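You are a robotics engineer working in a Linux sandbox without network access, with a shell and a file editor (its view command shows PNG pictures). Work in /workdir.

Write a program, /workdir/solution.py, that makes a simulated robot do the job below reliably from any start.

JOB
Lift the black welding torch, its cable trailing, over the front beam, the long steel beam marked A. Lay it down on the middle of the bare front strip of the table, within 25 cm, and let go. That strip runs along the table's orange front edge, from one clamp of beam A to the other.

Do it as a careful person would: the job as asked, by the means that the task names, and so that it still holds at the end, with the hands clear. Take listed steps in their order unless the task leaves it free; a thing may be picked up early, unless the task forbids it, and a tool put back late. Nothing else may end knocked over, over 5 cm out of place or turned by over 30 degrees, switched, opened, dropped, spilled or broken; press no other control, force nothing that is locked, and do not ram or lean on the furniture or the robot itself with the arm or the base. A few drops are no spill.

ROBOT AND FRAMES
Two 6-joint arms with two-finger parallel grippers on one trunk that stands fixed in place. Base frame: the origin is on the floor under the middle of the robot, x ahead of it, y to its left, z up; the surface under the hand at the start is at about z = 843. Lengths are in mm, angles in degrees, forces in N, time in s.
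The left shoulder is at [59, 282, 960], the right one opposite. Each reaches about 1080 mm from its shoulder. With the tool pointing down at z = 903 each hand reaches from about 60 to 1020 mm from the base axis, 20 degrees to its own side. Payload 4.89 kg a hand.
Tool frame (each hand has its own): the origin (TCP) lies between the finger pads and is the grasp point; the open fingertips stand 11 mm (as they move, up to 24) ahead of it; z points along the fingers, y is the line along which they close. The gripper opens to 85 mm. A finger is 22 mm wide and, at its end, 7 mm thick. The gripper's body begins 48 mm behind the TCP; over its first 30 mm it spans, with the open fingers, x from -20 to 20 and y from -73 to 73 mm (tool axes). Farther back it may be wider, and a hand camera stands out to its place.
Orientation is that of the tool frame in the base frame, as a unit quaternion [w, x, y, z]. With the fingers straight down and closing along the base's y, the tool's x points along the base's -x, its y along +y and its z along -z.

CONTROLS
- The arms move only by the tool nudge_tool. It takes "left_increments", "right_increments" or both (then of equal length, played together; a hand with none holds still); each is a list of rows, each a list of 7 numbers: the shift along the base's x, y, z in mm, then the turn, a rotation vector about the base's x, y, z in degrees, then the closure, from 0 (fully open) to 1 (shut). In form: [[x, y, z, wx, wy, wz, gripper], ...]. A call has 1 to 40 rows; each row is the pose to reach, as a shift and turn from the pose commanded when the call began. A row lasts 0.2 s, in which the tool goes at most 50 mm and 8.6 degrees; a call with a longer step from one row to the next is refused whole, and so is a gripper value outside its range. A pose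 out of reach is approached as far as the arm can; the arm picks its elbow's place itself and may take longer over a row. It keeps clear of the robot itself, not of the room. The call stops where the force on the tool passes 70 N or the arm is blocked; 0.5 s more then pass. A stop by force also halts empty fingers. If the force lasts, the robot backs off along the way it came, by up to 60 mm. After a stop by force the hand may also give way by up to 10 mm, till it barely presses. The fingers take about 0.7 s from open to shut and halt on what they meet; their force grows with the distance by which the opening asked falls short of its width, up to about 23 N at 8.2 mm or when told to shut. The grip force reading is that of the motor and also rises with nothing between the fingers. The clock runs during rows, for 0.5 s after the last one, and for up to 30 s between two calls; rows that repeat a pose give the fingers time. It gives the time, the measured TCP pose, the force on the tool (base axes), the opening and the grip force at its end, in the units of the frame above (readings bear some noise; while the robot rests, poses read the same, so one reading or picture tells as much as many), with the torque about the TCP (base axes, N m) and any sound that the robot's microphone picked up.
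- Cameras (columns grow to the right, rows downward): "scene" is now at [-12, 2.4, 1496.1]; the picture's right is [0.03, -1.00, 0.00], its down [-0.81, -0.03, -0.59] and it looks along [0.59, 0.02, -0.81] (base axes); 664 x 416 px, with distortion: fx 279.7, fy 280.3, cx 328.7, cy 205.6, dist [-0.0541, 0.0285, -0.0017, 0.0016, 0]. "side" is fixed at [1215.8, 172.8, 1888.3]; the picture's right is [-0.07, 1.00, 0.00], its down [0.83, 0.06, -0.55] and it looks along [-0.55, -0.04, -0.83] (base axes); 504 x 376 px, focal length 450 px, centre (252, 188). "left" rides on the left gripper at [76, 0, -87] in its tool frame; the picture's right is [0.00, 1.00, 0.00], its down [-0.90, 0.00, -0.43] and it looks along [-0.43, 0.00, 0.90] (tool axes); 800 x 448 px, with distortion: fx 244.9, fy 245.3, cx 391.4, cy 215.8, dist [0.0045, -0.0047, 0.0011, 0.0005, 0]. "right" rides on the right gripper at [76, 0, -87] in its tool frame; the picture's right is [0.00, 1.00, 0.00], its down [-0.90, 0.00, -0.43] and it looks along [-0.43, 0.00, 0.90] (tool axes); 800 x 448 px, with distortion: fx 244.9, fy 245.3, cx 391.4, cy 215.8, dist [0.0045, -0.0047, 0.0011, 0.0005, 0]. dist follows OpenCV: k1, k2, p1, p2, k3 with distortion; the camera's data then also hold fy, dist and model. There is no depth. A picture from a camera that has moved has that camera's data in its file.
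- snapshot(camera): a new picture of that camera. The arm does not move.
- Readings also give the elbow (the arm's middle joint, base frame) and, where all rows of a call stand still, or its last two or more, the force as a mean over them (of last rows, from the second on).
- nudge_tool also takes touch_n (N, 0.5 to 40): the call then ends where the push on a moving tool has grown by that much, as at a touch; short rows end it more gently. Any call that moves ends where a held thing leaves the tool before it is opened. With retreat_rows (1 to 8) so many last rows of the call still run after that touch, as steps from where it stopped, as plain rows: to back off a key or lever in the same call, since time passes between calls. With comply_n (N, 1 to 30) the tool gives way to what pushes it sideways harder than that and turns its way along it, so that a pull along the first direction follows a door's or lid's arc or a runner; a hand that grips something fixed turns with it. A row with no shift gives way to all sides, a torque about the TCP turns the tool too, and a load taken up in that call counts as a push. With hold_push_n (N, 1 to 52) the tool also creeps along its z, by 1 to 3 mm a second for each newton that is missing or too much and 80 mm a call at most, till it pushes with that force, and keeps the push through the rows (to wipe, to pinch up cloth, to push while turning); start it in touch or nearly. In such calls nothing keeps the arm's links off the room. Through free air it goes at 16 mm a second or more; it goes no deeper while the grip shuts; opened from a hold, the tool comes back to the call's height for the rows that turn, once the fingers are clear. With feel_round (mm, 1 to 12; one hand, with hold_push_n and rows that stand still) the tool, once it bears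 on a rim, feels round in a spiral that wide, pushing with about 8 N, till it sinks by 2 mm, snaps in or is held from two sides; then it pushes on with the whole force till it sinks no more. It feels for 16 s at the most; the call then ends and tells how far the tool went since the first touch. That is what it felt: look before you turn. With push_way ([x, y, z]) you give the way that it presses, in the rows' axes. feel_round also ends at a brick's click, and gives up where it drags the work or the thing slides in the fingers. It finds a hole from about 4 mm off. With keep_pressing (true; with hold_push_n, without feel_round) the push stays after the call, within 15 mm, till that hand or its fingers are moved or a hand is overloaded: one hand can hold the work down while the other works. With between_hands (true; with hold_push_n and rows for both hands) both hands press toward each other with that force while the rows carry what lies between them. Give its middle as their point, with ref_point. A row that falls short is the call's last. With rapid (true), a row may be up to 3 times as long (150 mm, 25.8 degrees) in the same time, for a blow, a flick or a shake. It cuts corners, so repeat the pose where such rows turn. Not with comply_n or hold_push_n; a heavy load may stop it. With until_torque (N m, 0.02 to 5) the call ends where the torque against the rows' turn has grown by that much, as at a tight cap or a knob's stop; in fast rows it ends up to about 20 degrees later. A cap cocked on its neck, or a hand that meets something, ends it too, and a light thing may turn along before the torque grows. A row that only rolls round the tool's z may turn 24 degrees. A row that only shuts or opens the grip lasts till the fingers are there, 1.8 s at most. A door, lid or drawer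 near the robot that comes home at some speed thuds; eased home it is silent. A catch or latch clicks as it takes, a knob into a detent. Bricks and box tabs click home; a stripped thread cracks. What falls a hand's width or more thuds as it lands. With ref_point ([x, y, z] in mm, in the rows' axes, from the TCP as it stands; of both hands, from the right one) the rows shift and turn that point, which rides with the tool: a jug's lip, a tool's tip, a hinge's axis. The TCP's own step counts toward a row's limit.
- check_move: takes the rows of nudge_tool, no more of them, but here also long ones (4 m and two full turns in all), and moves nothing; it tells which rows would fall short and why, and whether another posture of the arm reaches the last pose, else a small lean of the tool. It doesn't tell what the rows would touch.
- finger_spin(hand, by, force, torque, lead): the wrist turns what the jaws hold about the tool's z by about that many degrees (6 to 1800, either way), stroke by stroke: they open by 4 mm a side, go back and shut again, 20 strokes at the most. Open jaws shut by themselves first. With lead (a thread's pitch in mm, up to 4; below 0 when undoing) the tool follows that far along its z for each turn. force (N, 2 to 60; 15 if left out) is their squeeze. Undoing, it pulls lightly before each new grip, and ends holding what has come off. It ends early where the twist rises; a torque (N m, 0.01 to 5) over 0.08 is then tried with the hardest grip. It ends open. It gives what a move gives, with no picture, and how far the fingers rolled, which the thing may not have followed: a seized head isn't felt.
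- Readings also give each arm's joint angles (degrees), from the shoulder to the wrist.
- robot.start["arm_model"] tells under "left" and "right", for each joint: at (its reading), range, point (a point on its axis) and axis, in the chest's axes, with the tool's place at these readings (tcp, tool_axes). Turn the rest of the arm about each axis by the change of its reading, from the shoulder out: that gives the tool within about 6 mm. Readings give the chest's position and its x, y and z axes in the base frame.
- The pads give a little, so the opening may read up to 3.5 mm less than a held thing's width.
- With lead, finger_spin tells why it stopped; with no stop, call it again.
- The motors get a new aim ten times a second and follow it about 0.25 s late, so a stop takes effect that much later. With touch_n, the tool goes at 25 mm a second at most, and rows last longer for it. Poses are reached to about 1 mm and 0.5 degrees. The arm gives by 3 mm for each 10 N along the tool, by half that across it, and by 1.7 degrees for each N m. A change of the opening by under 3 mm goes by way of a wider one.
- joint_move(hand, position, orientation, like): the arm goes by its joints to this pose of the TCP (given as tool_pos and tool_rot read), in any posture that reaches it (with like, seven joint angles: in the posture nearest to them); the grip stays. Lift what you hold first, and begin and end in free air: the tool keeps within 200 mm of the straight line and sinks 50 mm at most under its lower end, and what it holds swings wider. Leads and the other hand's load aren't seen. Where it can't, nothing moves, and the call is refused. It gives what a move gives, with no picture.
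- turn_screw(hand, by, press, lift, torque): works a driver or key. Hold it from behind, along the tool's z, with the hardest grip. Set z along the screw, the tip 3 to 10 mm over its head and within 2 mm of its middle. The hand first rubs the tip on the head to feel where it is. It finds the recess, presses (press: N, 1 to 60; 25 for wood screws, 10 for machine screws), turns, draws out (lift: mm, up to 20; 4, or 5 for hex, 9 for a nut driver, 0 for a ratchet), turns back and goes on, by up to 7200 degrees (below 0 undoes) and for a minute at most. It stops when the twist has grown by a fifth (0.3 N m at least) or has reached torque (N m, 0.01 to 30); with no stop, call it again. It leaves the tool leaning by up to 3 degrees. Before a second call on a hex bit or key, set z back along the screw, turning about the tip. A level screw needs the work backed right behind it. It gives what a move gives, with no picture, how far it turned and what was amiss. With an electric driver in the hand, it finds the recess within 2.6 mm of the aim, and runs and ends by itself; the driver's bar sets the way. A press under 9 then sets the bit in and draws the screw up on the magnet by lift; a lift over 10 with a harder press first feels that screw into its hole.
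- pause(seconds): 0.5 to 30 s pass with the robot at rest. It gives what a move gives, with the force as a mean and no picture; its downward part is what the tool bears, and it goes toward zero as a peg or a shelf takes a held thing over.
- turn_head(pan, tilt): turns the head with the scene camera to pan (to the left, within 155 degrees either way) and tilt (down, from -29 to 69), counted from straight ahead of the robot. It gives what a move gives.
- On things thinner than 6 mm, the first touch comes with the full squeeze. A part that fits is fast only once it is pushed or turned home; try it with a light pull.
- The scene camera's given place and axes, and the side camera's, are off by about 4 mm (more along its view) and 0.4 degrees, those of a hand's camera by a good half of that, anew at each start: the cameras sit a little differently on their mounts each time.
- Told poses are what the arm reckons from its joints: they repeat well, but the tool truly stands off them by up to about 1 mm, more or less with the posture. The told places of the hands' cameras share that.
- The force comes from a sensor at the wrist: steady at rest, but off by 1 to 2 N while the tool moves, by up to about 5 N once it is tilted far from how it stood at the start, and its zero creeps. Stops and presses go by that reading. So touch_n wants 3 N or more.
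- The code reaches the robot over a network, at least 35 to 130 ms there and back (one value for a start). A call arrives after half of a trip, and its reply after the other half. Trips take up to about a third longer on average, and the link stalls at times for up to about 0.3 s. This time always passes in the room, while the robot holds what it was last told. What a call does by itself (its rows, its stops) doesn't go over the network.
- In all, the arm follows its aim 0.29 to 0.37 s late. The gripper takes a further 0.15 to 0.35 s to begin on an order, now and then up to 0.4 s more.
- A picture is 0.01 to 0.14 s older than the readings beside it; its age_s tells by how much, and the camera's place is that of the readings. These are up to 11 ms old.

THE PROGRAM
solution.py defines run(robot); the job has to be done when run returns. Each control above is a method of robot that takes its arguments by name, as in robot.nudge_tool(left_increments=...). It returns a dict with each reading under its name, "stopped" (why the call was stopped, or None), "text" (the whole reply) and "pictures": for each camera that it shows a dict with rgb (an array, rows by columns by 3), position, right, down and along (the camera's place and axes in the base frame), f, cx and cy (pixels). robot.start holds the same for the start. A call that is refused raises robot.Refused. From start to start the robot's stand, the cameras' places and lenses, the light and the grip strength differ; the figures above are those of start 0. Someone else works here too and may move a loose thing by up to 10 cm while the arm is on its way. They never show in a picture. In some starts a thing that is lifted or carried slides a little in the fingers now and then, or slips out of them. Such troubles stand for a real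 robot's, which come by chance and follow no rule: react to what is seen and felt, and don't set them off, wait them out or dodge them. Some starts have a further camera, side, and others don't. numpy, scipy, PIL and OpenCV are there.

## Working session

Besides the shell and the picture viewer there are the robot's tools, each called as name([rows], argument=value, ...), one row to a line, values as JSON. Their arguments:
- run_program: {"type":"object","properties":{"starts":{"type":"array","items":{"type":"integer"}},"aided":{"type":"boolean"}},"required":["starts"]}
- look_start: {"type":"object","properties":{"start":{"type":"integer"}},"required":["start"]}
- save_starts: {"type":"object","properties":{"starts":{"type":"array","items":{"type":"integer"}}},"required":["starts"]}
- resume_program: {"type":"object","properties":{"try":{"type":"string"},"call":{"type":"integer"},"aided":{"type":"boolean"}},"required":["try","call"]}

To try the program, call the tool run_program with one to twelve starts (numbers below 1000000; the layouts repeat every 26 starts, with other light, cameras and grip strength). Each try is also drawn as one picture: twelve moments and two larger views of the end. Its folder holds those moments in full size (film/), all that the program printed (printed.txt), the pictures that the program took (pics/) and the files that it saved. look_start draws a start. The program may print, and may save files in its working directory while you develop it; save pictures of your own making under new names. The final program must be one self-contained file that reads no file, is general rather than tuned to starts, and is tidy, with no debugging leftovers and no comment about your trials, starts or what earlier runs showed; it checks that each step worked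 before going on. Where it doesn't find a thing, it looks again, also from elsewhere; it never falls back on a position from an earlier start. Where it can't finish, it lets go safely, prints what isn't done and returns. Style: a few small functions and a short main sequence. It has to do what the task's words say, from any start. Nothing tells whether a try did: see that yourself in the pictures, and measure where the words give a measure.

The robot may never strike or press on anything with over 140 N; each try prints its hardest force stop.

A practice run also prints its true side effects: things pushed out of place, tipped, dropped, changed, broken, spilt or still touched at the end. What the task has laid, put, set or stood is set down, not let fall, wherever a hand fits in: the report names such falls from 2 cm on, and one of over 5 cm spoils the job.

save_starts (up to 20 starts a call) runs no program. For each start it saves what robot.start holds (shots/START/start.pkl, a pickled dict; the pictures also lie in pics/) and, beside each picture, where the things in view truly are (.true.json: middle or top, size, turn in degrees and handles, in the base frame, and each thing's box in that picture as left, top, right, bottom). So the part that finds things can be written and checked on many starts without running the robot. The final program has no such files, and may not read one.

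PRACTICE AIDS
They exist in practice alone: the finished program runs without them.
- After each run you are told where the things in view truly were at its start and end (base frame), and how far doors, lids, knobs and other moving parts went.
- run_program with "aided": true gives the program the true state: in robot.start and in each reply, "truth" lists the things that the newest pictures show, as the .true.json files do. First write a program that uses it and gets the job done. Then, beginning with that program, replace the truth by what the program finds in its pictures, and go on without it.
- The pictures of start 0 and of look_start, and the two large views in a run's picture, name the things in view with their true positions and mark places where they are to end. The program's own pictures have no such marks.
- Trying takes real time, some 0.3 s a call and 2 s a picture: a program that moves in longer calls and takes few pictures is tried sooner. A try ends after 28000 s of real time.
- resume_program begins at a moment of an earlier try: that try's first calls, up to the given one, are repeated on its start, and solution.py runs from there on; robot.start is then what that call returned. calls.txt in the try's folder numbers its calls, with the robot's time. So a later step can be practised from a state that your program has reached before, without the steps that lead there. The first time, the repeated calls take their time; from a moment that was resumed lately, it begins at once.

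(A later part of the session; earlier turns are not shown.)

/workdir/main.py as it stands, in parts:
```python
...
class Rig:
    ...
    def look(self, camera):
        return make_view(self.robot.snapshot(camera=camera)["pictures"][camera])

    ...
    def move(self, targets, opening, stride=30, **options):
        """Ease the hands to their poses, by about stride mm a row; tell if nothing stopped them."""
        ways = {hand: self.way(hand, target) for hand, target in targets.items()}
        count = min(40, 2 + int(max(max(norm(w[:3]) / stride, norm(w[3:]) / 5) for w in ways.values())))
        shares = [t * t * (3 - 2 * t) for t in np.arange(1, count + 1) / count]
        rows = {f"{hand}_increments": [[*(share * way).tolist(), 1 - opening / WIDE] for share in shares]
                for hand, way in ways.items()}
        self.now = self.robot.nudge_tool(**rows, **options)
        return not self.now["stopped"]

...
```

run_program(starts=[113,114,115,116,117,118,119,120,121,122,123,124])

```text
start 113: the program ran to its end; ended at 55 s after 42 calls; force stops 0; side effects: none; picture: runs/018_start113/film.png
truly, at the start (base frame, mm): welding torch middle [774.0, 64.0, 865.0], turned -145.0 degrees; fixture table front strip top [468.0, 80.0, 843.0], turned -90.0 degrees; steel beam middle [625.0, 135.0, 888.0], turned -90.0 degrees; spattered gas nozzle middle [757.0, 250.0, 865.0], turned -145.0 degrees; short square tube middle [830.0, -460.0, 878.0], turned -90.0 degrees; torch trigger middle [771.0, -27.0, 865.0], turned to -0.0 degrees (shut 0.0, open 9.0); front right clamp arm middle [580.0, -630.0, 951.0], turned to -0.4 degrees (shut -6.0, open 95.0)
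truly, at the end (base frame, mm): welding torch middle [448.0, 59.0, 865.0], turned -144.0 degrees; fixture table front strip top [468.0, 80.0, 843.0], turned -90.0 degrees; spattered gas nozzle middle [428.0, 245.0, 865.0], turned -144.0 degrees; front right clamp arm middle [580.0, -630.0, 951.0], turned to -0.4 degrees (shut -6.0, open 95.0); steel beam middle [625.0, 135.0, 888.0], turned -90.0 degrees; front clamp lever middle [266.0, -484.0, 810.0], turned to 40.0 degrees (shut -40.0, open 40.0)
truly, parts that move: torch trigger turns from 0 (shut) to 9 (open) degrees: -0 at the start, -0 to -0 on the way, -0 at the end; front right clamp arm turns from -6 (shut) to 95 (open) degrees: -0.4 at the start, -0.4 to -0.4 on the way, -0.4 at the end; middle right clamp arm turns from -6 (shut) to 95 (open) degrees: -0.7 at the start, -0.7 to -0.7 on the way, -0.7 at the end; front left clamp arm turns from -6 (shut) to 95 (open) degrees: -0.4 at the start, -0.4 to -0.4 on the way, -0.4 at the end; back centre clamp arm turns from -6 (shut) to 95 (open) degrees: -0.4 at the start, -0.4 to -0.4 on the way, -0.4 at the end; front clamp lever turns from -40 (shut) to 40 (open) degrees: 40 at the start, 40 to 40 on the way, 40 at the end
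Done: the torch lies 10 mm from the middle of the strip.

start 114: the program ran to its end; ended at 56 s after 42 calls; force stops 0; side effects: none; picture: runs/018_start114/film.png
truly, at the start (base frame, mm): welding torch middle [724.0, 14.0, 865.0], turned -145.0 degrees; fixture table front strip top [418.0, 30.0, 843.0], turned -90.0 degrees; steel beam middle [575.0, 85.0, 888.0], turned -90.0 degrees; torch trigger middle [721.0, -77.0, 865.0], turned to -0.0 degrees (shut 0.0, open 9.0); spattered gas nozzle middle [707.0, 200.0, 865.0], turned -145.0 degrees; wire brush middle [865.0, 30.0, 863.0], turned -88.0 degrees; short square tube middle [780.0, -510.0, 878.0], turned -90.0 degrees
truly, at the end (base frame, mm): welding torch middle [395.0, 2.0, 865.0], turned -144.0 degrees; fixture table front strip top [418.0, 30.0, 843.0], turned -90.0 degrees; spattered gas nozzle middle [376.0, 188.0, 865.0], turned -144.0 degrees; front right clamp arm middle [530.0, -680.0, 951.0], turned to -0.4 degrees (shut -6.0, open 95.0); front left clamp arm middle [530.0, 700.0, 951.0], turned to -0.4 degrees (shut -6.0, open 95.0); steel beam middle [575.0, 85.0, 888.0], turned -90.0 degrees; torch trigger middle [393.0, -89.0, 865.0], turned to -0.0 degrees (shut 0.0, open 9.0)
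truly, parts that move: torch trigger turns from 0 (shut) to 9 (open) degrees: -0 at the start, -0 to -0 on the way, -0 at the end; front right clamp arm turns from -6 (shut) to 95 (open) degrees: -0.4 at the start, -0.4 to -0.4 on the way, -0.4 at the end; front left clamp arm turns from -6 (shut) to 95 (open) degrees: -0.4 at the start, -0.4 to -0.4 on the way, -0.4 at the end; back centre clamp arm turns from -6 (shut) to 95 (open) degrees: -0.4 at the start, -0.4 to -0.4 on the way, -0.4 at the end
Done: the torch lies 10 mm from the middle of the strip.

start 115: the program ran to its end; ended at 64 s after 47 calls; force stops 0; side effects: none; picture: runs/018_start115/film.png
truly, at the start (base frame, mm): welding torch middle [724.0, 64.0, 865.0], turned -145.0 degrees; fixture table front strip top [418.0, 80.0, 843.0], turned -90.0 degrees; steel beam middle [575.0, 135.0, 888.0], turned -90.0 degrees; spattered gas nozzle middle [707.0, 250.0, 865.0], turned -145.0 degrees; torch trigger middle [721.0, -27.0, 865.0], turned to -0.0 degrees (shut 0.0, open 9.0); short square tube middle [780.0, -460.0, 878.0], turned -90.0 degrees
truly, at the end (base frame, mm): welding torch middle [397.0, 58.0, 865.0], turned -145.0 degrees; fixture table front strip top [418.0, 80.0, 843.0], turned -90.0 degrees; front right clamp arm middle [530.0, -630.0, 951.0], turned to -0.4 degrees (shut -6.0, open 95.0); spattered gas nozzle middle [382.0, 244.0, 865.0], turned -145.0 degrees; steel beam middle [575.0, 135.0, 888.0], turned -90.0 degrees
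truly, parts that move: torch trigger turns from 0 (shut) to 9 (open) degrees: -0 at the start, -0 to -0 on the way, -0 at the end; front right clamp arm turns from -6 (shut) to 95 (open) degrees: -0.4 at the start, -0.4 to -0.4 on the way, -0.4 at the end; middle right clamp arm turns from -6 (shut) to 95 (open) degrees: -0.7 at the start, -0.7 to -0.7 on the way, -0.7 at the end; back centre clamp arm turns from -6 (shut) to 95 (open) degrees: -0.4 at the start, -0.4 to -0.4 on the way, -0.4 at the end
Done: the torch lies 5 mm from the middle of the strip.

start 116: the program ran to its end; ended at 57 s after 42 calls; force stops 0; side effects: none; picture: runs/018_start116/film.png
truly, at the start (base frame, mm): welding torch middle [774.0, 64.0, 865.0], turned -145.0 degrees; fixture table front strip top [468.0, 80.0, 843.0], turned -90.0 degrees; steel beam middle [625.0, 135.0, 888.0], turned -90.0 degrees; torch trigger middle [771.0, -27.0, 865.0], turned to -0.0 degrees (shut 0.0, open 9.0); spattered gas nozzle middle [757.0, 250.0, 865.0], turned -145.0 degrees
truly, at the end (base frame, mm): welding torch middle [444.0, 60.0, 865.0], turned -144.0 degrees; fixture table front strip top [468.0, 80.0, 843.0], turned -90.0 degrees; spattered gas nozzle middle [423.0, 246.0, 865.0], turned -144.0 degrees; front right clamp arm middle [580.0, -630.0, 951.0], turned to -0.4 degrees (shut -6.0, open 95.0); steel beam middle [625.0, 135.0, 888.0], turned -90.0 degrees; front clamp lever middle [266.0, -484.0, 810.0], turned to 40.0 degrees (shut -40.0, open 40.0)
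truly, parts that move: torch trigger turns from 0 (shut) to 9 (open) degrees: -0 at the start, -0 to -0 on the way, -0 at the end; front right clamp arm turns from -6 (shut) to 95 (open) degrees: -0.4 at the start, -0.4 to -0.4 on the way, -0.4 at the end; middle right clamp arm turns from -6 (shut) to 95 (open) degrees: -0.7 at the start, -0.7 to -0.7 on the way, -0.7 at the end; front left clamp arm turns from -6 (shut) to 95 (open) degrees: -0.4 at the start, -0.4 to -0.4 on the way, -0.4 at the end; back centre clamp arm turns from -6 (shut) to 95 (open) degrees: -0.4 at the start, -0.4 to -0.4 on the way, -0.4 at the end; front clamp lever turns from -40 (shut) to 40 (open) degrees: 40 at the start, 40 to 40 on the way, 40 at the end
Done: the torch lies 7 mm from the middle of the strip.

start 117: the program ran to its end; ended at 56 s after 42 calls; force stops 0; side effects: none; picture: runs/018_start117/film.png
truly, at the start (base frame, mm): welding torch middle [724.0, 14.0, 865.0], turned -145.0 degrees; fixture table front strip top [418.0, 30.0, 843.0], turned -90.0 degrees; steel beam middle [575.0, 85.0, 888.0], turned -90.0 degrees; spattered gas nozzle middle [707.0, 200.0, 865.0], turned -145.0 degrees; torch trigger middle [721.0, -77.0, 865.0], turned to -0.0 degrees (shut 0.0, open 9.0); short square tube middle [780.0, -510.0, 878.0], turned -90.0 degrees; front right clamp arm middle [530.0, -680.0, 951.0], turned to -0.4 degrees (shut -6.0, open 95.0)
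truly, at the end (base frame, mm): welding torch middle [394.0, 4.0, 865.0], turned -145.0 degrees; fixture table front strip top [418.0, 30.0, 843.0], turned -90.0 degrees; spattered gas nozzle middle [376.0, 190.0, 865.0], turned -145.0 degrees; front right clamp arm middle [530.0, -680.0, 951.0], turned to -0.4 degrees (shut -6.0, open 95.0); front left clamp arm middle [530.0, 700.0, 951.0], turned to -0.4 degrees (shut -6.0, open 95.0); steel beam middle [575.0, 85.0, 888.0], turned -90.0 degrees; torch trigger middle [391.0, -87.0, 865.0], turned to -0.0 degrees (shut 0.0, open 9.0)
truly, parts that move: torch trigger turns from 0 (shut) to 9 (open) degrees: -0 at the start, -0 to -0 on the way, -0 at the end; front right clamp arm turns from -6 (shut) to 95 (open) degrees: -0.4 at the start, -0.4 to -0.4 on the way, -0.4 at the end; front left clamp arm turns from -6 (shut) to 95 (open) degrees: -0.4 at the start, -0.4 to -0.4 on the way, -0.4 at the end; back centre clamp arm turns from -6 (shut) to 95 (open) degrees: -0.4 at the start, -0.4 to -0.4 on the way, -0.4 at the end
Done: the torch lies 2 mm from the middle of the strip.

start 118: the program ran to its end; ended at 156 s after 108 calls; force stops 0; side effects: none; picture: runs/018_start118/film.png
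truly, at the start (base frame, mm): welding torch middle [724.0, 64.0, 865.0], turned -145.0 degrees; fixture table front strip top [418.0, 80.0, 843.0], turned -90.0 degrees; spattered gas nozzle middle [707.0, 250.0, 865.0], turned -145.0 degrees; tee joint test piece middle [850.0, 550.0, 865.0], turned -87.0 degrees; steel beam middle [575.0, 135.0, 888.0], turned -90.0 degrees; short square tube middle [780.0, -460.0, 878.0], turned -90.0 degrees; torch trigger middle [721.0, -27.0, 865.0], turned to -0.0 degrees (shut 0.0, open 9.0); short square tube middle [740.0, 710.0, 878.0], turned -90.0 degrees; front right clamp arm middle [530.0, -630.0, 951.0], turned to -0.4 degrees (shut -6.0, open 95.0); front left clamp arm middle [530.0, 750.0, 951.0], turned to -0.4 degrees (shut -6.0, open 95.0); back centre clamp arm middle [995.0, 170.0, 951.0], turned to -0.4 degrees (shut -6.0, open 95.0)
truly, at the end (base frame, mm): welding torch middle [397.0, 55.0, 865.0], turned -143.0 degrees; fixture table front strip top [418.0, 80.0, 843.0], turned -90.0 degrees; front right clamp arm middle [530.0, -630.0, 951.0], turned to -0.4 degrees (shut -6.0, open 95.0); spattered gas nozzle middle [375.0, 241.0, 865.0], turned -144.0 degrees; steel beam middle [575.0, 135.0, 888.0], turned -90.0 degrees; front left clamp arm middle [530.0, 750.0, 951.0], turned to -0.4 degrees (shut -6.0, open 95.0)
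truly, parts that move: torch trigger turns from 0 (shut) to 9 (open) degrees: -0 at the start, -0 to -0 on the way, -0 at the end; front right clamp arm turns from -6 (shut) to 95 (open) degrees: -0.4 at the start, -0.4 to -0.4 on the way, -0.4 at the end; front left clamp arm turns from -6 (shut) to 95 (open) degrees: -0.4 at the start, -0.4 to -0.4 on the way, -0.4 at the end; back centre clamp arm turns from -6 (shut) to 95 (open) degrees: -0.4 at the start, -0.4 to -0.4 on the way, -0.4 at the end; middle right clamp arm turns from -6 (shut) to 95 (open) degrees: -0.7 at the start, -0.7 to -0.7 on the way, -0.7 at the end
Setback: the carry ended early: stopped in row 3 (left hand): the force on the tool changed by as much as was asked; the commanded pose now lies on the row's line, as far along as the tool got
Setback: the carry ended early: stopped in row 4 (left hand): the held thing left the tool; the commanded pose is now the measured one
Setback: the carry ended early: stopped in row 5 (left hand): the held thing left the tool; the commanded pose is now the measured one
Done: the torch lies 6 mm from the middle of the strip.

start 119: the program ran to its end; ended at 54 s after 42 calls; force stops 0; side effects: none; picture: runs/018_start119/film.png
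truly, at the start (base frame, mm): welding torch middle [724.0, 14.0, 865.0], turned -145.0 degrees; fixture table front strip top [418.0, 30.0, 843.0], turned -90.0 degrees; steel beam middle [575.0, 85.0, 888.0], turned -90.0 degrees; spattered gas nozzle middle [707.0, 200.0, 865.0], turned -145.0 degrees; torch trigger middle [721.0, -77.0, 865.0], turned to -0.0 degrees (shut 0.0, open 9.0); short square tube middle [780.0, -510.0, 878.0], turned -90.0 degrees
truly, at the end (base frame, mm): welding torch middle [395.0, 1.0, 865.0], turned -145.0 degrees; fixture table front strip top [418.0, 30.0, 843.0], turned -90.0 degrees; spattered gas nozzle middle [377.0, 187.0, 865.0], turned -145.0 degrees; front right clamp arm middle [530.0, -680.0, 951.0], turned to -0.4 degrees (shut -6.0, open 95.0); front left clamp arm middle [530.0, 700.0, 951.0], turned to -0.4 degrees (shut -6.0, open 95.0); steel beam middle [575.0, 85.0, 888.0], turned -90.0 degrees; torch trigger middle [393.0, -90.0, 865.0], turned to -0.0 degrees (shut 0.0, open 9.0)
truly, parts that move: torch trigger turns from 0 (shut) to 9 (open) degrees: -0 at the start, -0 to -0 on the way, -0 at the end; front right clamp arm turns from -6 (shut) to 95 (open) degrees: -0.4 at the start, -0.4 to -0.4 on the way, -0.4 at the end; front left clamp arm turns from -6 (shut) to 95 (open) degrees: -0.4 at the start, -0.4 to -0.4 on the way, -0.4 at the end; back centre clamp arm turns from -6 (shut) to 95 (open) degrees: -0.4 at the start, -0.4 to -0.4 on the way, -0.4 at the end
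Done: the torch lies 10 mm from the middle of the strip.

start 120: the program ran to its end; ended at 59 s after 42 calls; force stops 0; side effects: none; picture: runs/018_start120/film.png
truly, at the start (base frame, mm): welding torch middle [724.0, 64.0, 865.0], turned -145.0 degrees; fixture table front strip top [418.0, 80.0, 843.0], turned -90.0 degrees; steel beam middle [575.0, 135.0, 888.0], turned -90.0 degrees; spattered gas nozzle middle [707.0, 250.0, 865.0], turned -145.0 degrees; torch trigger middle [721.0, -27.0, 865.0], turned to -0.0 degrees (shut 0.0, open 9.0); short square tube middle [780.0, -460.0, 878.0], turned -90.0 degrees
truly, at the end (base frame, mm): welding torch middle [394.0, 65.0, 865.0], turned -144.0 degrees; fixture table front strip top [418.0, 80.0, 843.0], turned -90.0 degrees; front right clamp arm middle [530.0, -630.0, 951.0], turned to -0.4 degrees (shut -6.0, open 95.0); spattered gas nozzle middle [375.0, 251.0, 865.0], turned -144.0 degrees; steel beam middle [575.0, 135.0, 888.0], turned -90.0 degrees
truly, parts that move: torch trigger turns from 0 (shut) to 9 (open) degrees: -0 at the start, -0 to -0 on the way, -0 at the end; front right clamp arm turns from -6 (shut) to 95 (open) degrees: -0.4 at the start, -0.4 to -0.4 on the way, -0.4 at the end; middle right clamp arm turns from -6 (shut) to 95 (open) degrees: -0.7 at the start, -0.7 to -0.7 on the way, -0.7 at the end; back centre clamp arm turns from -6 (shut) to 95 (open) degrees: -0.4 at the start, -0.4 to -0.4 on the way, -0.4 at the end
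Done: the torch lies 5 mm from the middle of the strip.

start 121: the program ran to its end; ended at 53 s after 42 calls; force stops 0; side effects: none; picture: runs/018_start121/film.png
truly, at the start (base frame, mm): welding torch middle [724.0, 64.0, 865.0], turned -145.0 degrees; fixture table front strip top [418.0, 80.0, 843.0], turned -90.0 degrees; steel beam middle [575.0, 135.0, 888.0], turned -90.0 degrees; spattered gas nozzle middle [707.0, 250.0, 865.0], turned -145.0 degrees; short square tube middle [780.0, -460.0, 878.0], turned -90.0 degrees; torch trigger middle [721.0, -27.0, 865.0], turned to -0.0 degrees (shut 0.0, open 9.0); front right clamp arm middle [530.0, -630.0, 951.0], turned to -0.4 degrees (shut -6.0, open 95.0); wire brush middle [865.0, 80.0, 863.0], turned -88.0 degrees
truly, at the end (base frame, mm): welding torch middle [396.0, 60.0, 865.0], turned -146.0 degrees; fixture table front strip top [418.0, 80.0, 843.0], turned -90.0 degrees; front right clamp arm middle [530.0, -630.0, 951.0], turned to -0.4 degrees (shut -6.0, open 95.0); spattered gas nozzle middle [382.0, 246.0, 865.0], turned -146.0 degrees; steel beam middle [575.0, 135.0, 888.0], turned -90.0 degrees
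truly, parts that move: torch trigger turns from 0 (shut) to 9 (open) degrees: -0 at the start, -0 to -0 on the way, -0 at the end; front right clamp arm turns from -6 (shut) to 95 (open) degrees: -0.4 at the start, -0.4 to -0.4 on the way, -0.4 at the end; middle right clamp arm turns from -6 (shut) to 95 (open) degrees: -0.7 at the start, -0.7 to -0.7 on the way, -0.7 at the end; back centre clamp arm turns from -6 (shut) to 95 (open) degrees: -0.4 at the start, -0.4 to -0.4 on the way, -0.4 at the end
Done: the torch lies 3 mm from the middle of the strip.

start 122: the program ran to its end; ended at 55 s after 42 calls; force stops 0; side effects: none; picture: runs/018_start122/film.png
truly, at the start (base frame, mm): welding torch middle [724.0, 64.0, 865.0], turned -145.0 degrees; fixture table front strip top [418.0, 80.0, 843.0], turned -90.0 degrees; steel beam middle [575.0, 135.0, 888.0], turned -90.0 degrees; torch trigger middle [721.0, -27.0, 865.0], turned to -0.0 degrees (shut 0.0, open 9.0); short square tube middle [780.0, -460.0, 878.0], turned -90.0 degrees; spattered gas nozzle middle [707.0, 250.0, 865.0], turned -145.0 degrees; wire brush middle [865.0, 80.0, 863.0], turned -88.0 degrees; front right clamp arm middle [530.0, -630.0, 951.0], turned to -0.4 degrees (shut -6.0, open 95.0)
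truly, at the end (base frame, mm): welding torch middle [396.0, 60.0, 865.0], turned -144.0 degrees; fixture table front strip top [418.0, 80.0, 843.0], turned -90.0 degrees; front right clamp arm middle [530.0, -630.0, 951.0], turned to -0.4 degrees (shut -6.0, open 95.0); spattered gas nozzle middle [378.0, 246.0, 865.0], turned -144.0 degrees; steel beam middle [575.0, 135.0, 888.0], turned -90.0 degrees; front left clamp arm middle [530.0, 750.0, 951.0], turned to -0.4 degrees (shut -6.0, open 95.0)
truly, parts that move: torch trigger turns from 0 (shut) to 9 (open) degrees: -0 at the start, -0 to -0 on the way, -0 at the end; front right clamp arm turns from -6 (shut) to 95 (open) degrees: -0.4 at the start, -0.4 to -0.4 on the way, -0.4 at the end; middle right clamp arm turns from -6 (shut) to 95 (open) degrees: -0.7 at the start, -0.7 to -0.7 on the way, -0.7 at the end; back centre clamp arm turns from -6 (shut) to 95 (open) degrees: -0.4 at the start, -0.4 to -0.4 on the way, -0.4 at the end; front left clamp arm turns from -6 (shut) to 95 (open) degrees: -0.4 at the start, -0.4 to -0.4 on the way, -0.4 at the end
Done: the torch lies 2 mm from the middle of the strip.

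start 123: the program ran to its end; ended at 57 s after 42 calls; force stops 0; side effects: none; picture: runs/018_start123/film.png
truly, at the start (base frame, mm): welding torch middle [724.0, 64.0, 865.0], turned -145.0 degrees; fixture table front strip top [418.0, 80.0, 843.0], turned -90.0 degrees; steel beam middle [575.0, 135.0, 888.0], turned -90.0 degrees; torch trigger middle [721.0, -27.0, 865.0], turned to -0.0 degrees (shut 0.0, open 9.0); spattered gas nozzle middle [707.0, 250.0, 865.0], turned -145.0 degrees; short square tube middle [780.0, -460.0, 878.0], turned -90.0 degrees
truly, at the end (base frame, mm): welding torch middle [398.0, 60.0, 865.0], turned -144.0 degrees; fixture table front strip top [418.0, 80.0, 843.0], turned -90.0 degrees; front right clamp arm middle [530.0, -630.0, 951.0], turned to -0.4 degrees (shut -6.0, open 95.0); spattered gas nozzle middle [377.0, 246.0, 865.0], turned -144.0 degrees; steel beam middle [575.0, 135.0, 888.0], turned -90.0 degrees
truly, parts that move: torch trigger turns from 0 (shut) to 9 (open) degrees: -0 at the start, -0 to -0 on the way, -0 at the end; front right clamp arm turns from -6 (shut) to 95 (open) degrees: -0.4 at the start, -0.4 to -0.4 on the way, -0.4 at the end; middle right clamp arm turns from -6 (shut) to 95 (open) degrees: -0.7 at the start, -0.7 to -0.7 on the way, -0.7 at the end; back centre clamp arm turns from -6 (shut) to 95 (open) degrees: -0.4 at the start, -0.4 to -0.4 on the way, -0.4 at the end; front left clamp arm turns from -6 (shut) to 95 (open) degrees: -0.4 at the start, -0.4 to -0.4 on the way, -0.4 at the end
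Done: the torch lies 5 mm from the middle of the strip.

start 124: the program ran to its end; ended at 57 s after 42 calls; force stops 0; side effects: none; picture: runs/018_start124/film.png
truly, at the start (base frame, mm): welding torch middle [724.0, 64.0, 865.0], turned -145.0 degrees; fixture table front strip top [418.0, 80.0, 843.0], turned -90.0 degrees; spattered gas nozzle middle [707.0, 250.0, 865.0], turned -145.0 degrees; steel beam middle [575.0, 135.0, 888.0], turned -90.0 degrees; tee joint test piece middle [850.0, 550.0, 865.0], turned -87.0 degrees; torch trigger middle [721.0, -27.0, 865.0], turned to -0.0 degrees (shut 0.0, open 9.0); short square tube middle [740.0, 710.0, 878.0], turned -90.0 degrees; front left clamp arm middle [530.0, 750.0, 951.0], turned to -0.4 degrees (shut -6.0, open 95.0); back centre clamp arm middle [995.0, 170.0, 951.0], turned to -0.4 degrees (shut -6.0, open 95.0)
truly, at the end (base frame, mm): welding torch middle [397.0, 66.0, 865.0], turned -145.0 degrees; fixture table front strip top [418.0, 80.0, 843.0], turned -90.0 degrees; front right clamp arm middle [530.0, -630.0, 951.0], turned to -0.4 degrees (shut -6.0, open 95.0); spattered gas nozzle middle [379.0, 251.0, 865.0], turned -145.0 degrees; steel beam middle [575.0, 135.0, 888.0], turned -90.0 degrees; front left clamp arm middle [530.0, 750.0, 951.0], turned to -0.4 degrees (shut -6.0, open 95.0)
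truly, parts that move: torch trigger turns from 0 (shut) to 9 (open) degrees: -0 at the start, -0 to -0 on the way, -0 at the end; front left clamp arm turns from -6 (shut) to 95 (open) degrees: -0.4 at the start, -0.4 to -0.4 on the way, -0.4 at the end; back centre clamp arm turns from -6 (shut) to 95 (open) degrees: -0.4 at the start, -0.4 to -0.4 on the way, -0.4 at the end; front right clamp arm turns from -6 (shut) to 95 (open) degrees: -0.4 at the start, -0.4 to -0.4 on the way, -0.4 at the end; middle right clamp arm turns from -6 (shut) to 95 (open) degrees: -0.7 at the start, -0.7 to -0.7 on the way, -0.7 at the end
Done: the torch lies 8 mm from the middle of the strip.
```

View /workdir/runs/018_start118/film.png

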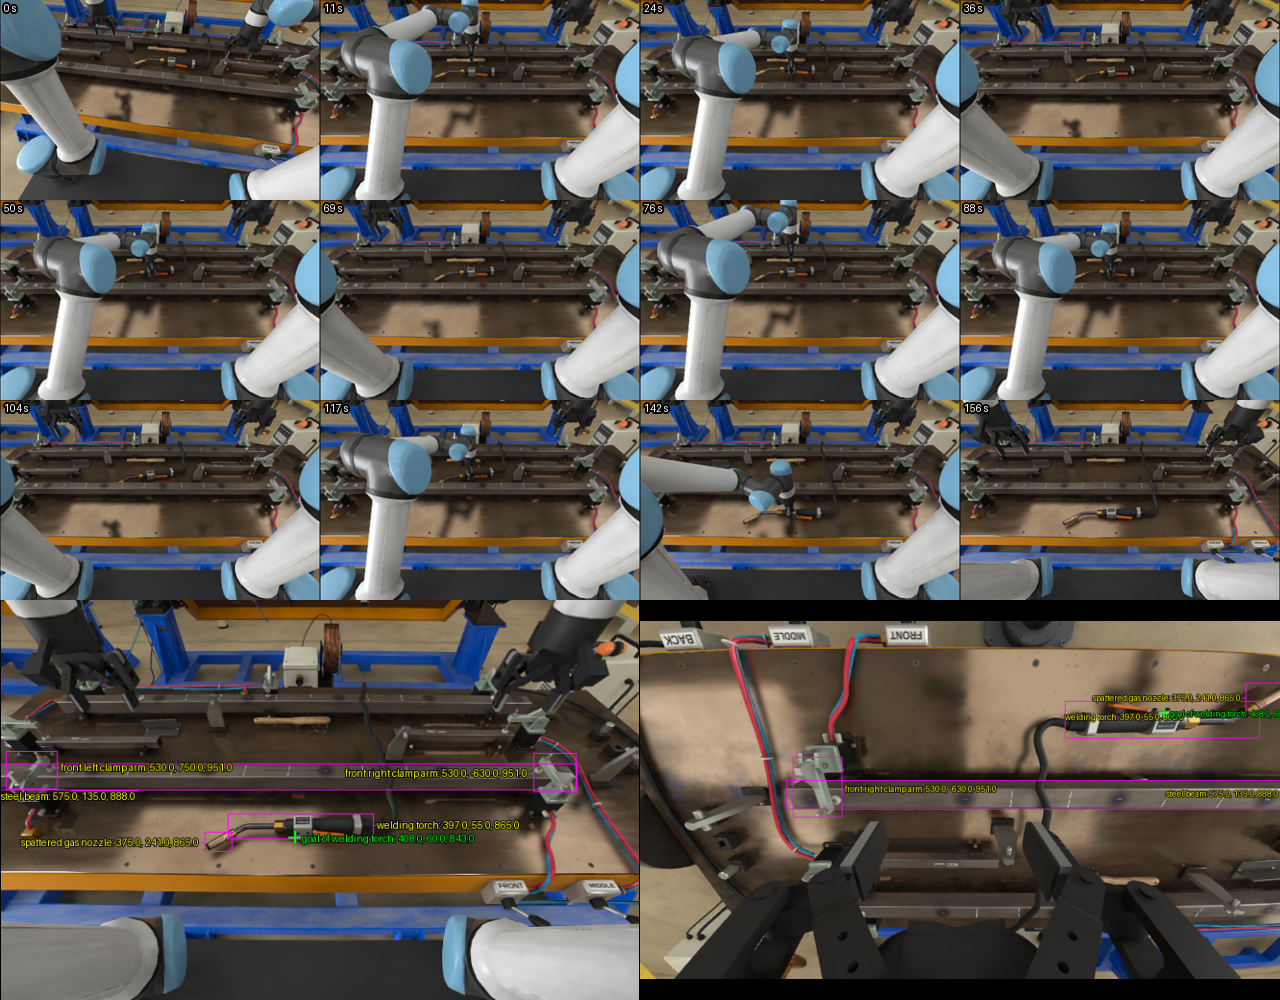

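```bash
cd /workdir && paste -sd'|' runs/018_start118/calls.txt | sed 's/nudge_tool/n/g; s/snapshot/s/g'; ls runs/018_start118/pics/*.png | xargs -n1 basename | paste -sd' '; cmp main.py solution.py && echo same
```

```text
1 2.2 s n|2 2.2 s s|3 2.4 s s|4 3.5 s turn_head|5 3.6 s s|6 4.9 s n|7 5.0 s s|8 5.1 s s|9 5.2 s s|10 6.8 s check_move|11 11.3 s n|12 11.4 s s|13 11.5 s s|14 11.6 s s|15 13.7 s check_move|16 15.3 s n|17 18.5 s n|18 18.5 s s|19 19.9 s n|20 22.4 s n|21 23.7 s n|22 23.8 s s|23 26.0 s n|24 27.6 s n|25 29.7 s n|26 31.5 s n|27 36.2 s n|28 36.3 s s|29 36.4 s s|30 36.5 s s|31 38.3 s check_move|32 43.2 s n|33 43.3 s s|34 43.4 s s|35 43.5 s s|36 45.5 s check_move|37 47.0 s n|38 50.2 s n|39 50.2 s s|40 51.7 s n|41 53.6 s n|42 55.0 s n|43 56.3 s n|44 56.4 s s|45 58.9 s n|46 61.0 s n|47 63.1 s n|48 64.7 s n|49 69.2 s n|50 69.3 s s|51 69.4 s s|52 69.5 s s|53 70.9 s check_move|54 75.9 s n|55 75.9 s s|56 76.0 s s|57 76.1 s s|58 78.2 s check_move|59 79.7 s n|60 82.9 s n|61 82.9 s s|62 84.3 s n|63 86.7 s n|64 88.3 s n|65 89.7 s n|66 89.7 s s|67 93.3 s n|68 95.5 s n|69 97.4 s n|70 98.8 s n|71 103.5 s n|72 103.6 s s|73 103.7 s s|74 103.8 s s|75 104.9 s check_move|76 110.1 s n|77 110.1 s s|78 110.2 s s|79 110.3 s s|80 112.0 s check_move|81 113.5 s n|82 116.7 s n|83 116.7 s s|84 118.1 s n|85 120.7 s n|86 122.2 s n|87 123.6 s n|88 123.7 s s|89 128.7 s n|90 128.8 s s|91 132.4 s n|92 132.4 s s|93 134.7 s n|94 134.8 s s|95 137.0 s n|96 137.1 s s|97 138.6 s n|98 138.7 s s|99 141.6 s n|100 142.8 s n|101 143.9 s n|102 146.7 s n|103 148.8 s n|104 150.8 s n|105 155.3 s n|106 155.4 s s|107 155.5 s s|108 155.6 s s
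000_left.png 000_right.png 000_scene.png 000_side.png 002_left.png 003_right.png 005_scene.png 007_left.png 008_right.png 009_scene.png 013_left.png 014_right.png 015_scene.png 020_left.png 025_left.png 033_left.png 034_right.png 035_scene.png 039_left.png 040_right.png 041_scene.png 046_left.png 052_left.png 060_left.png 061_right.png 062_scene.png 066_left.png 067_right.png 068_scene.png 073_left.png 079_left.png 087_left.png 088_right.png 089_scene.png 093_left.png 094_right.png 095_scene.png 100_left.png 106_left.png 108_left.png 111_left.png 113_left.png 115_left.png 117_left.png 127_left.png 128_right.png 129_scene.png
same
```

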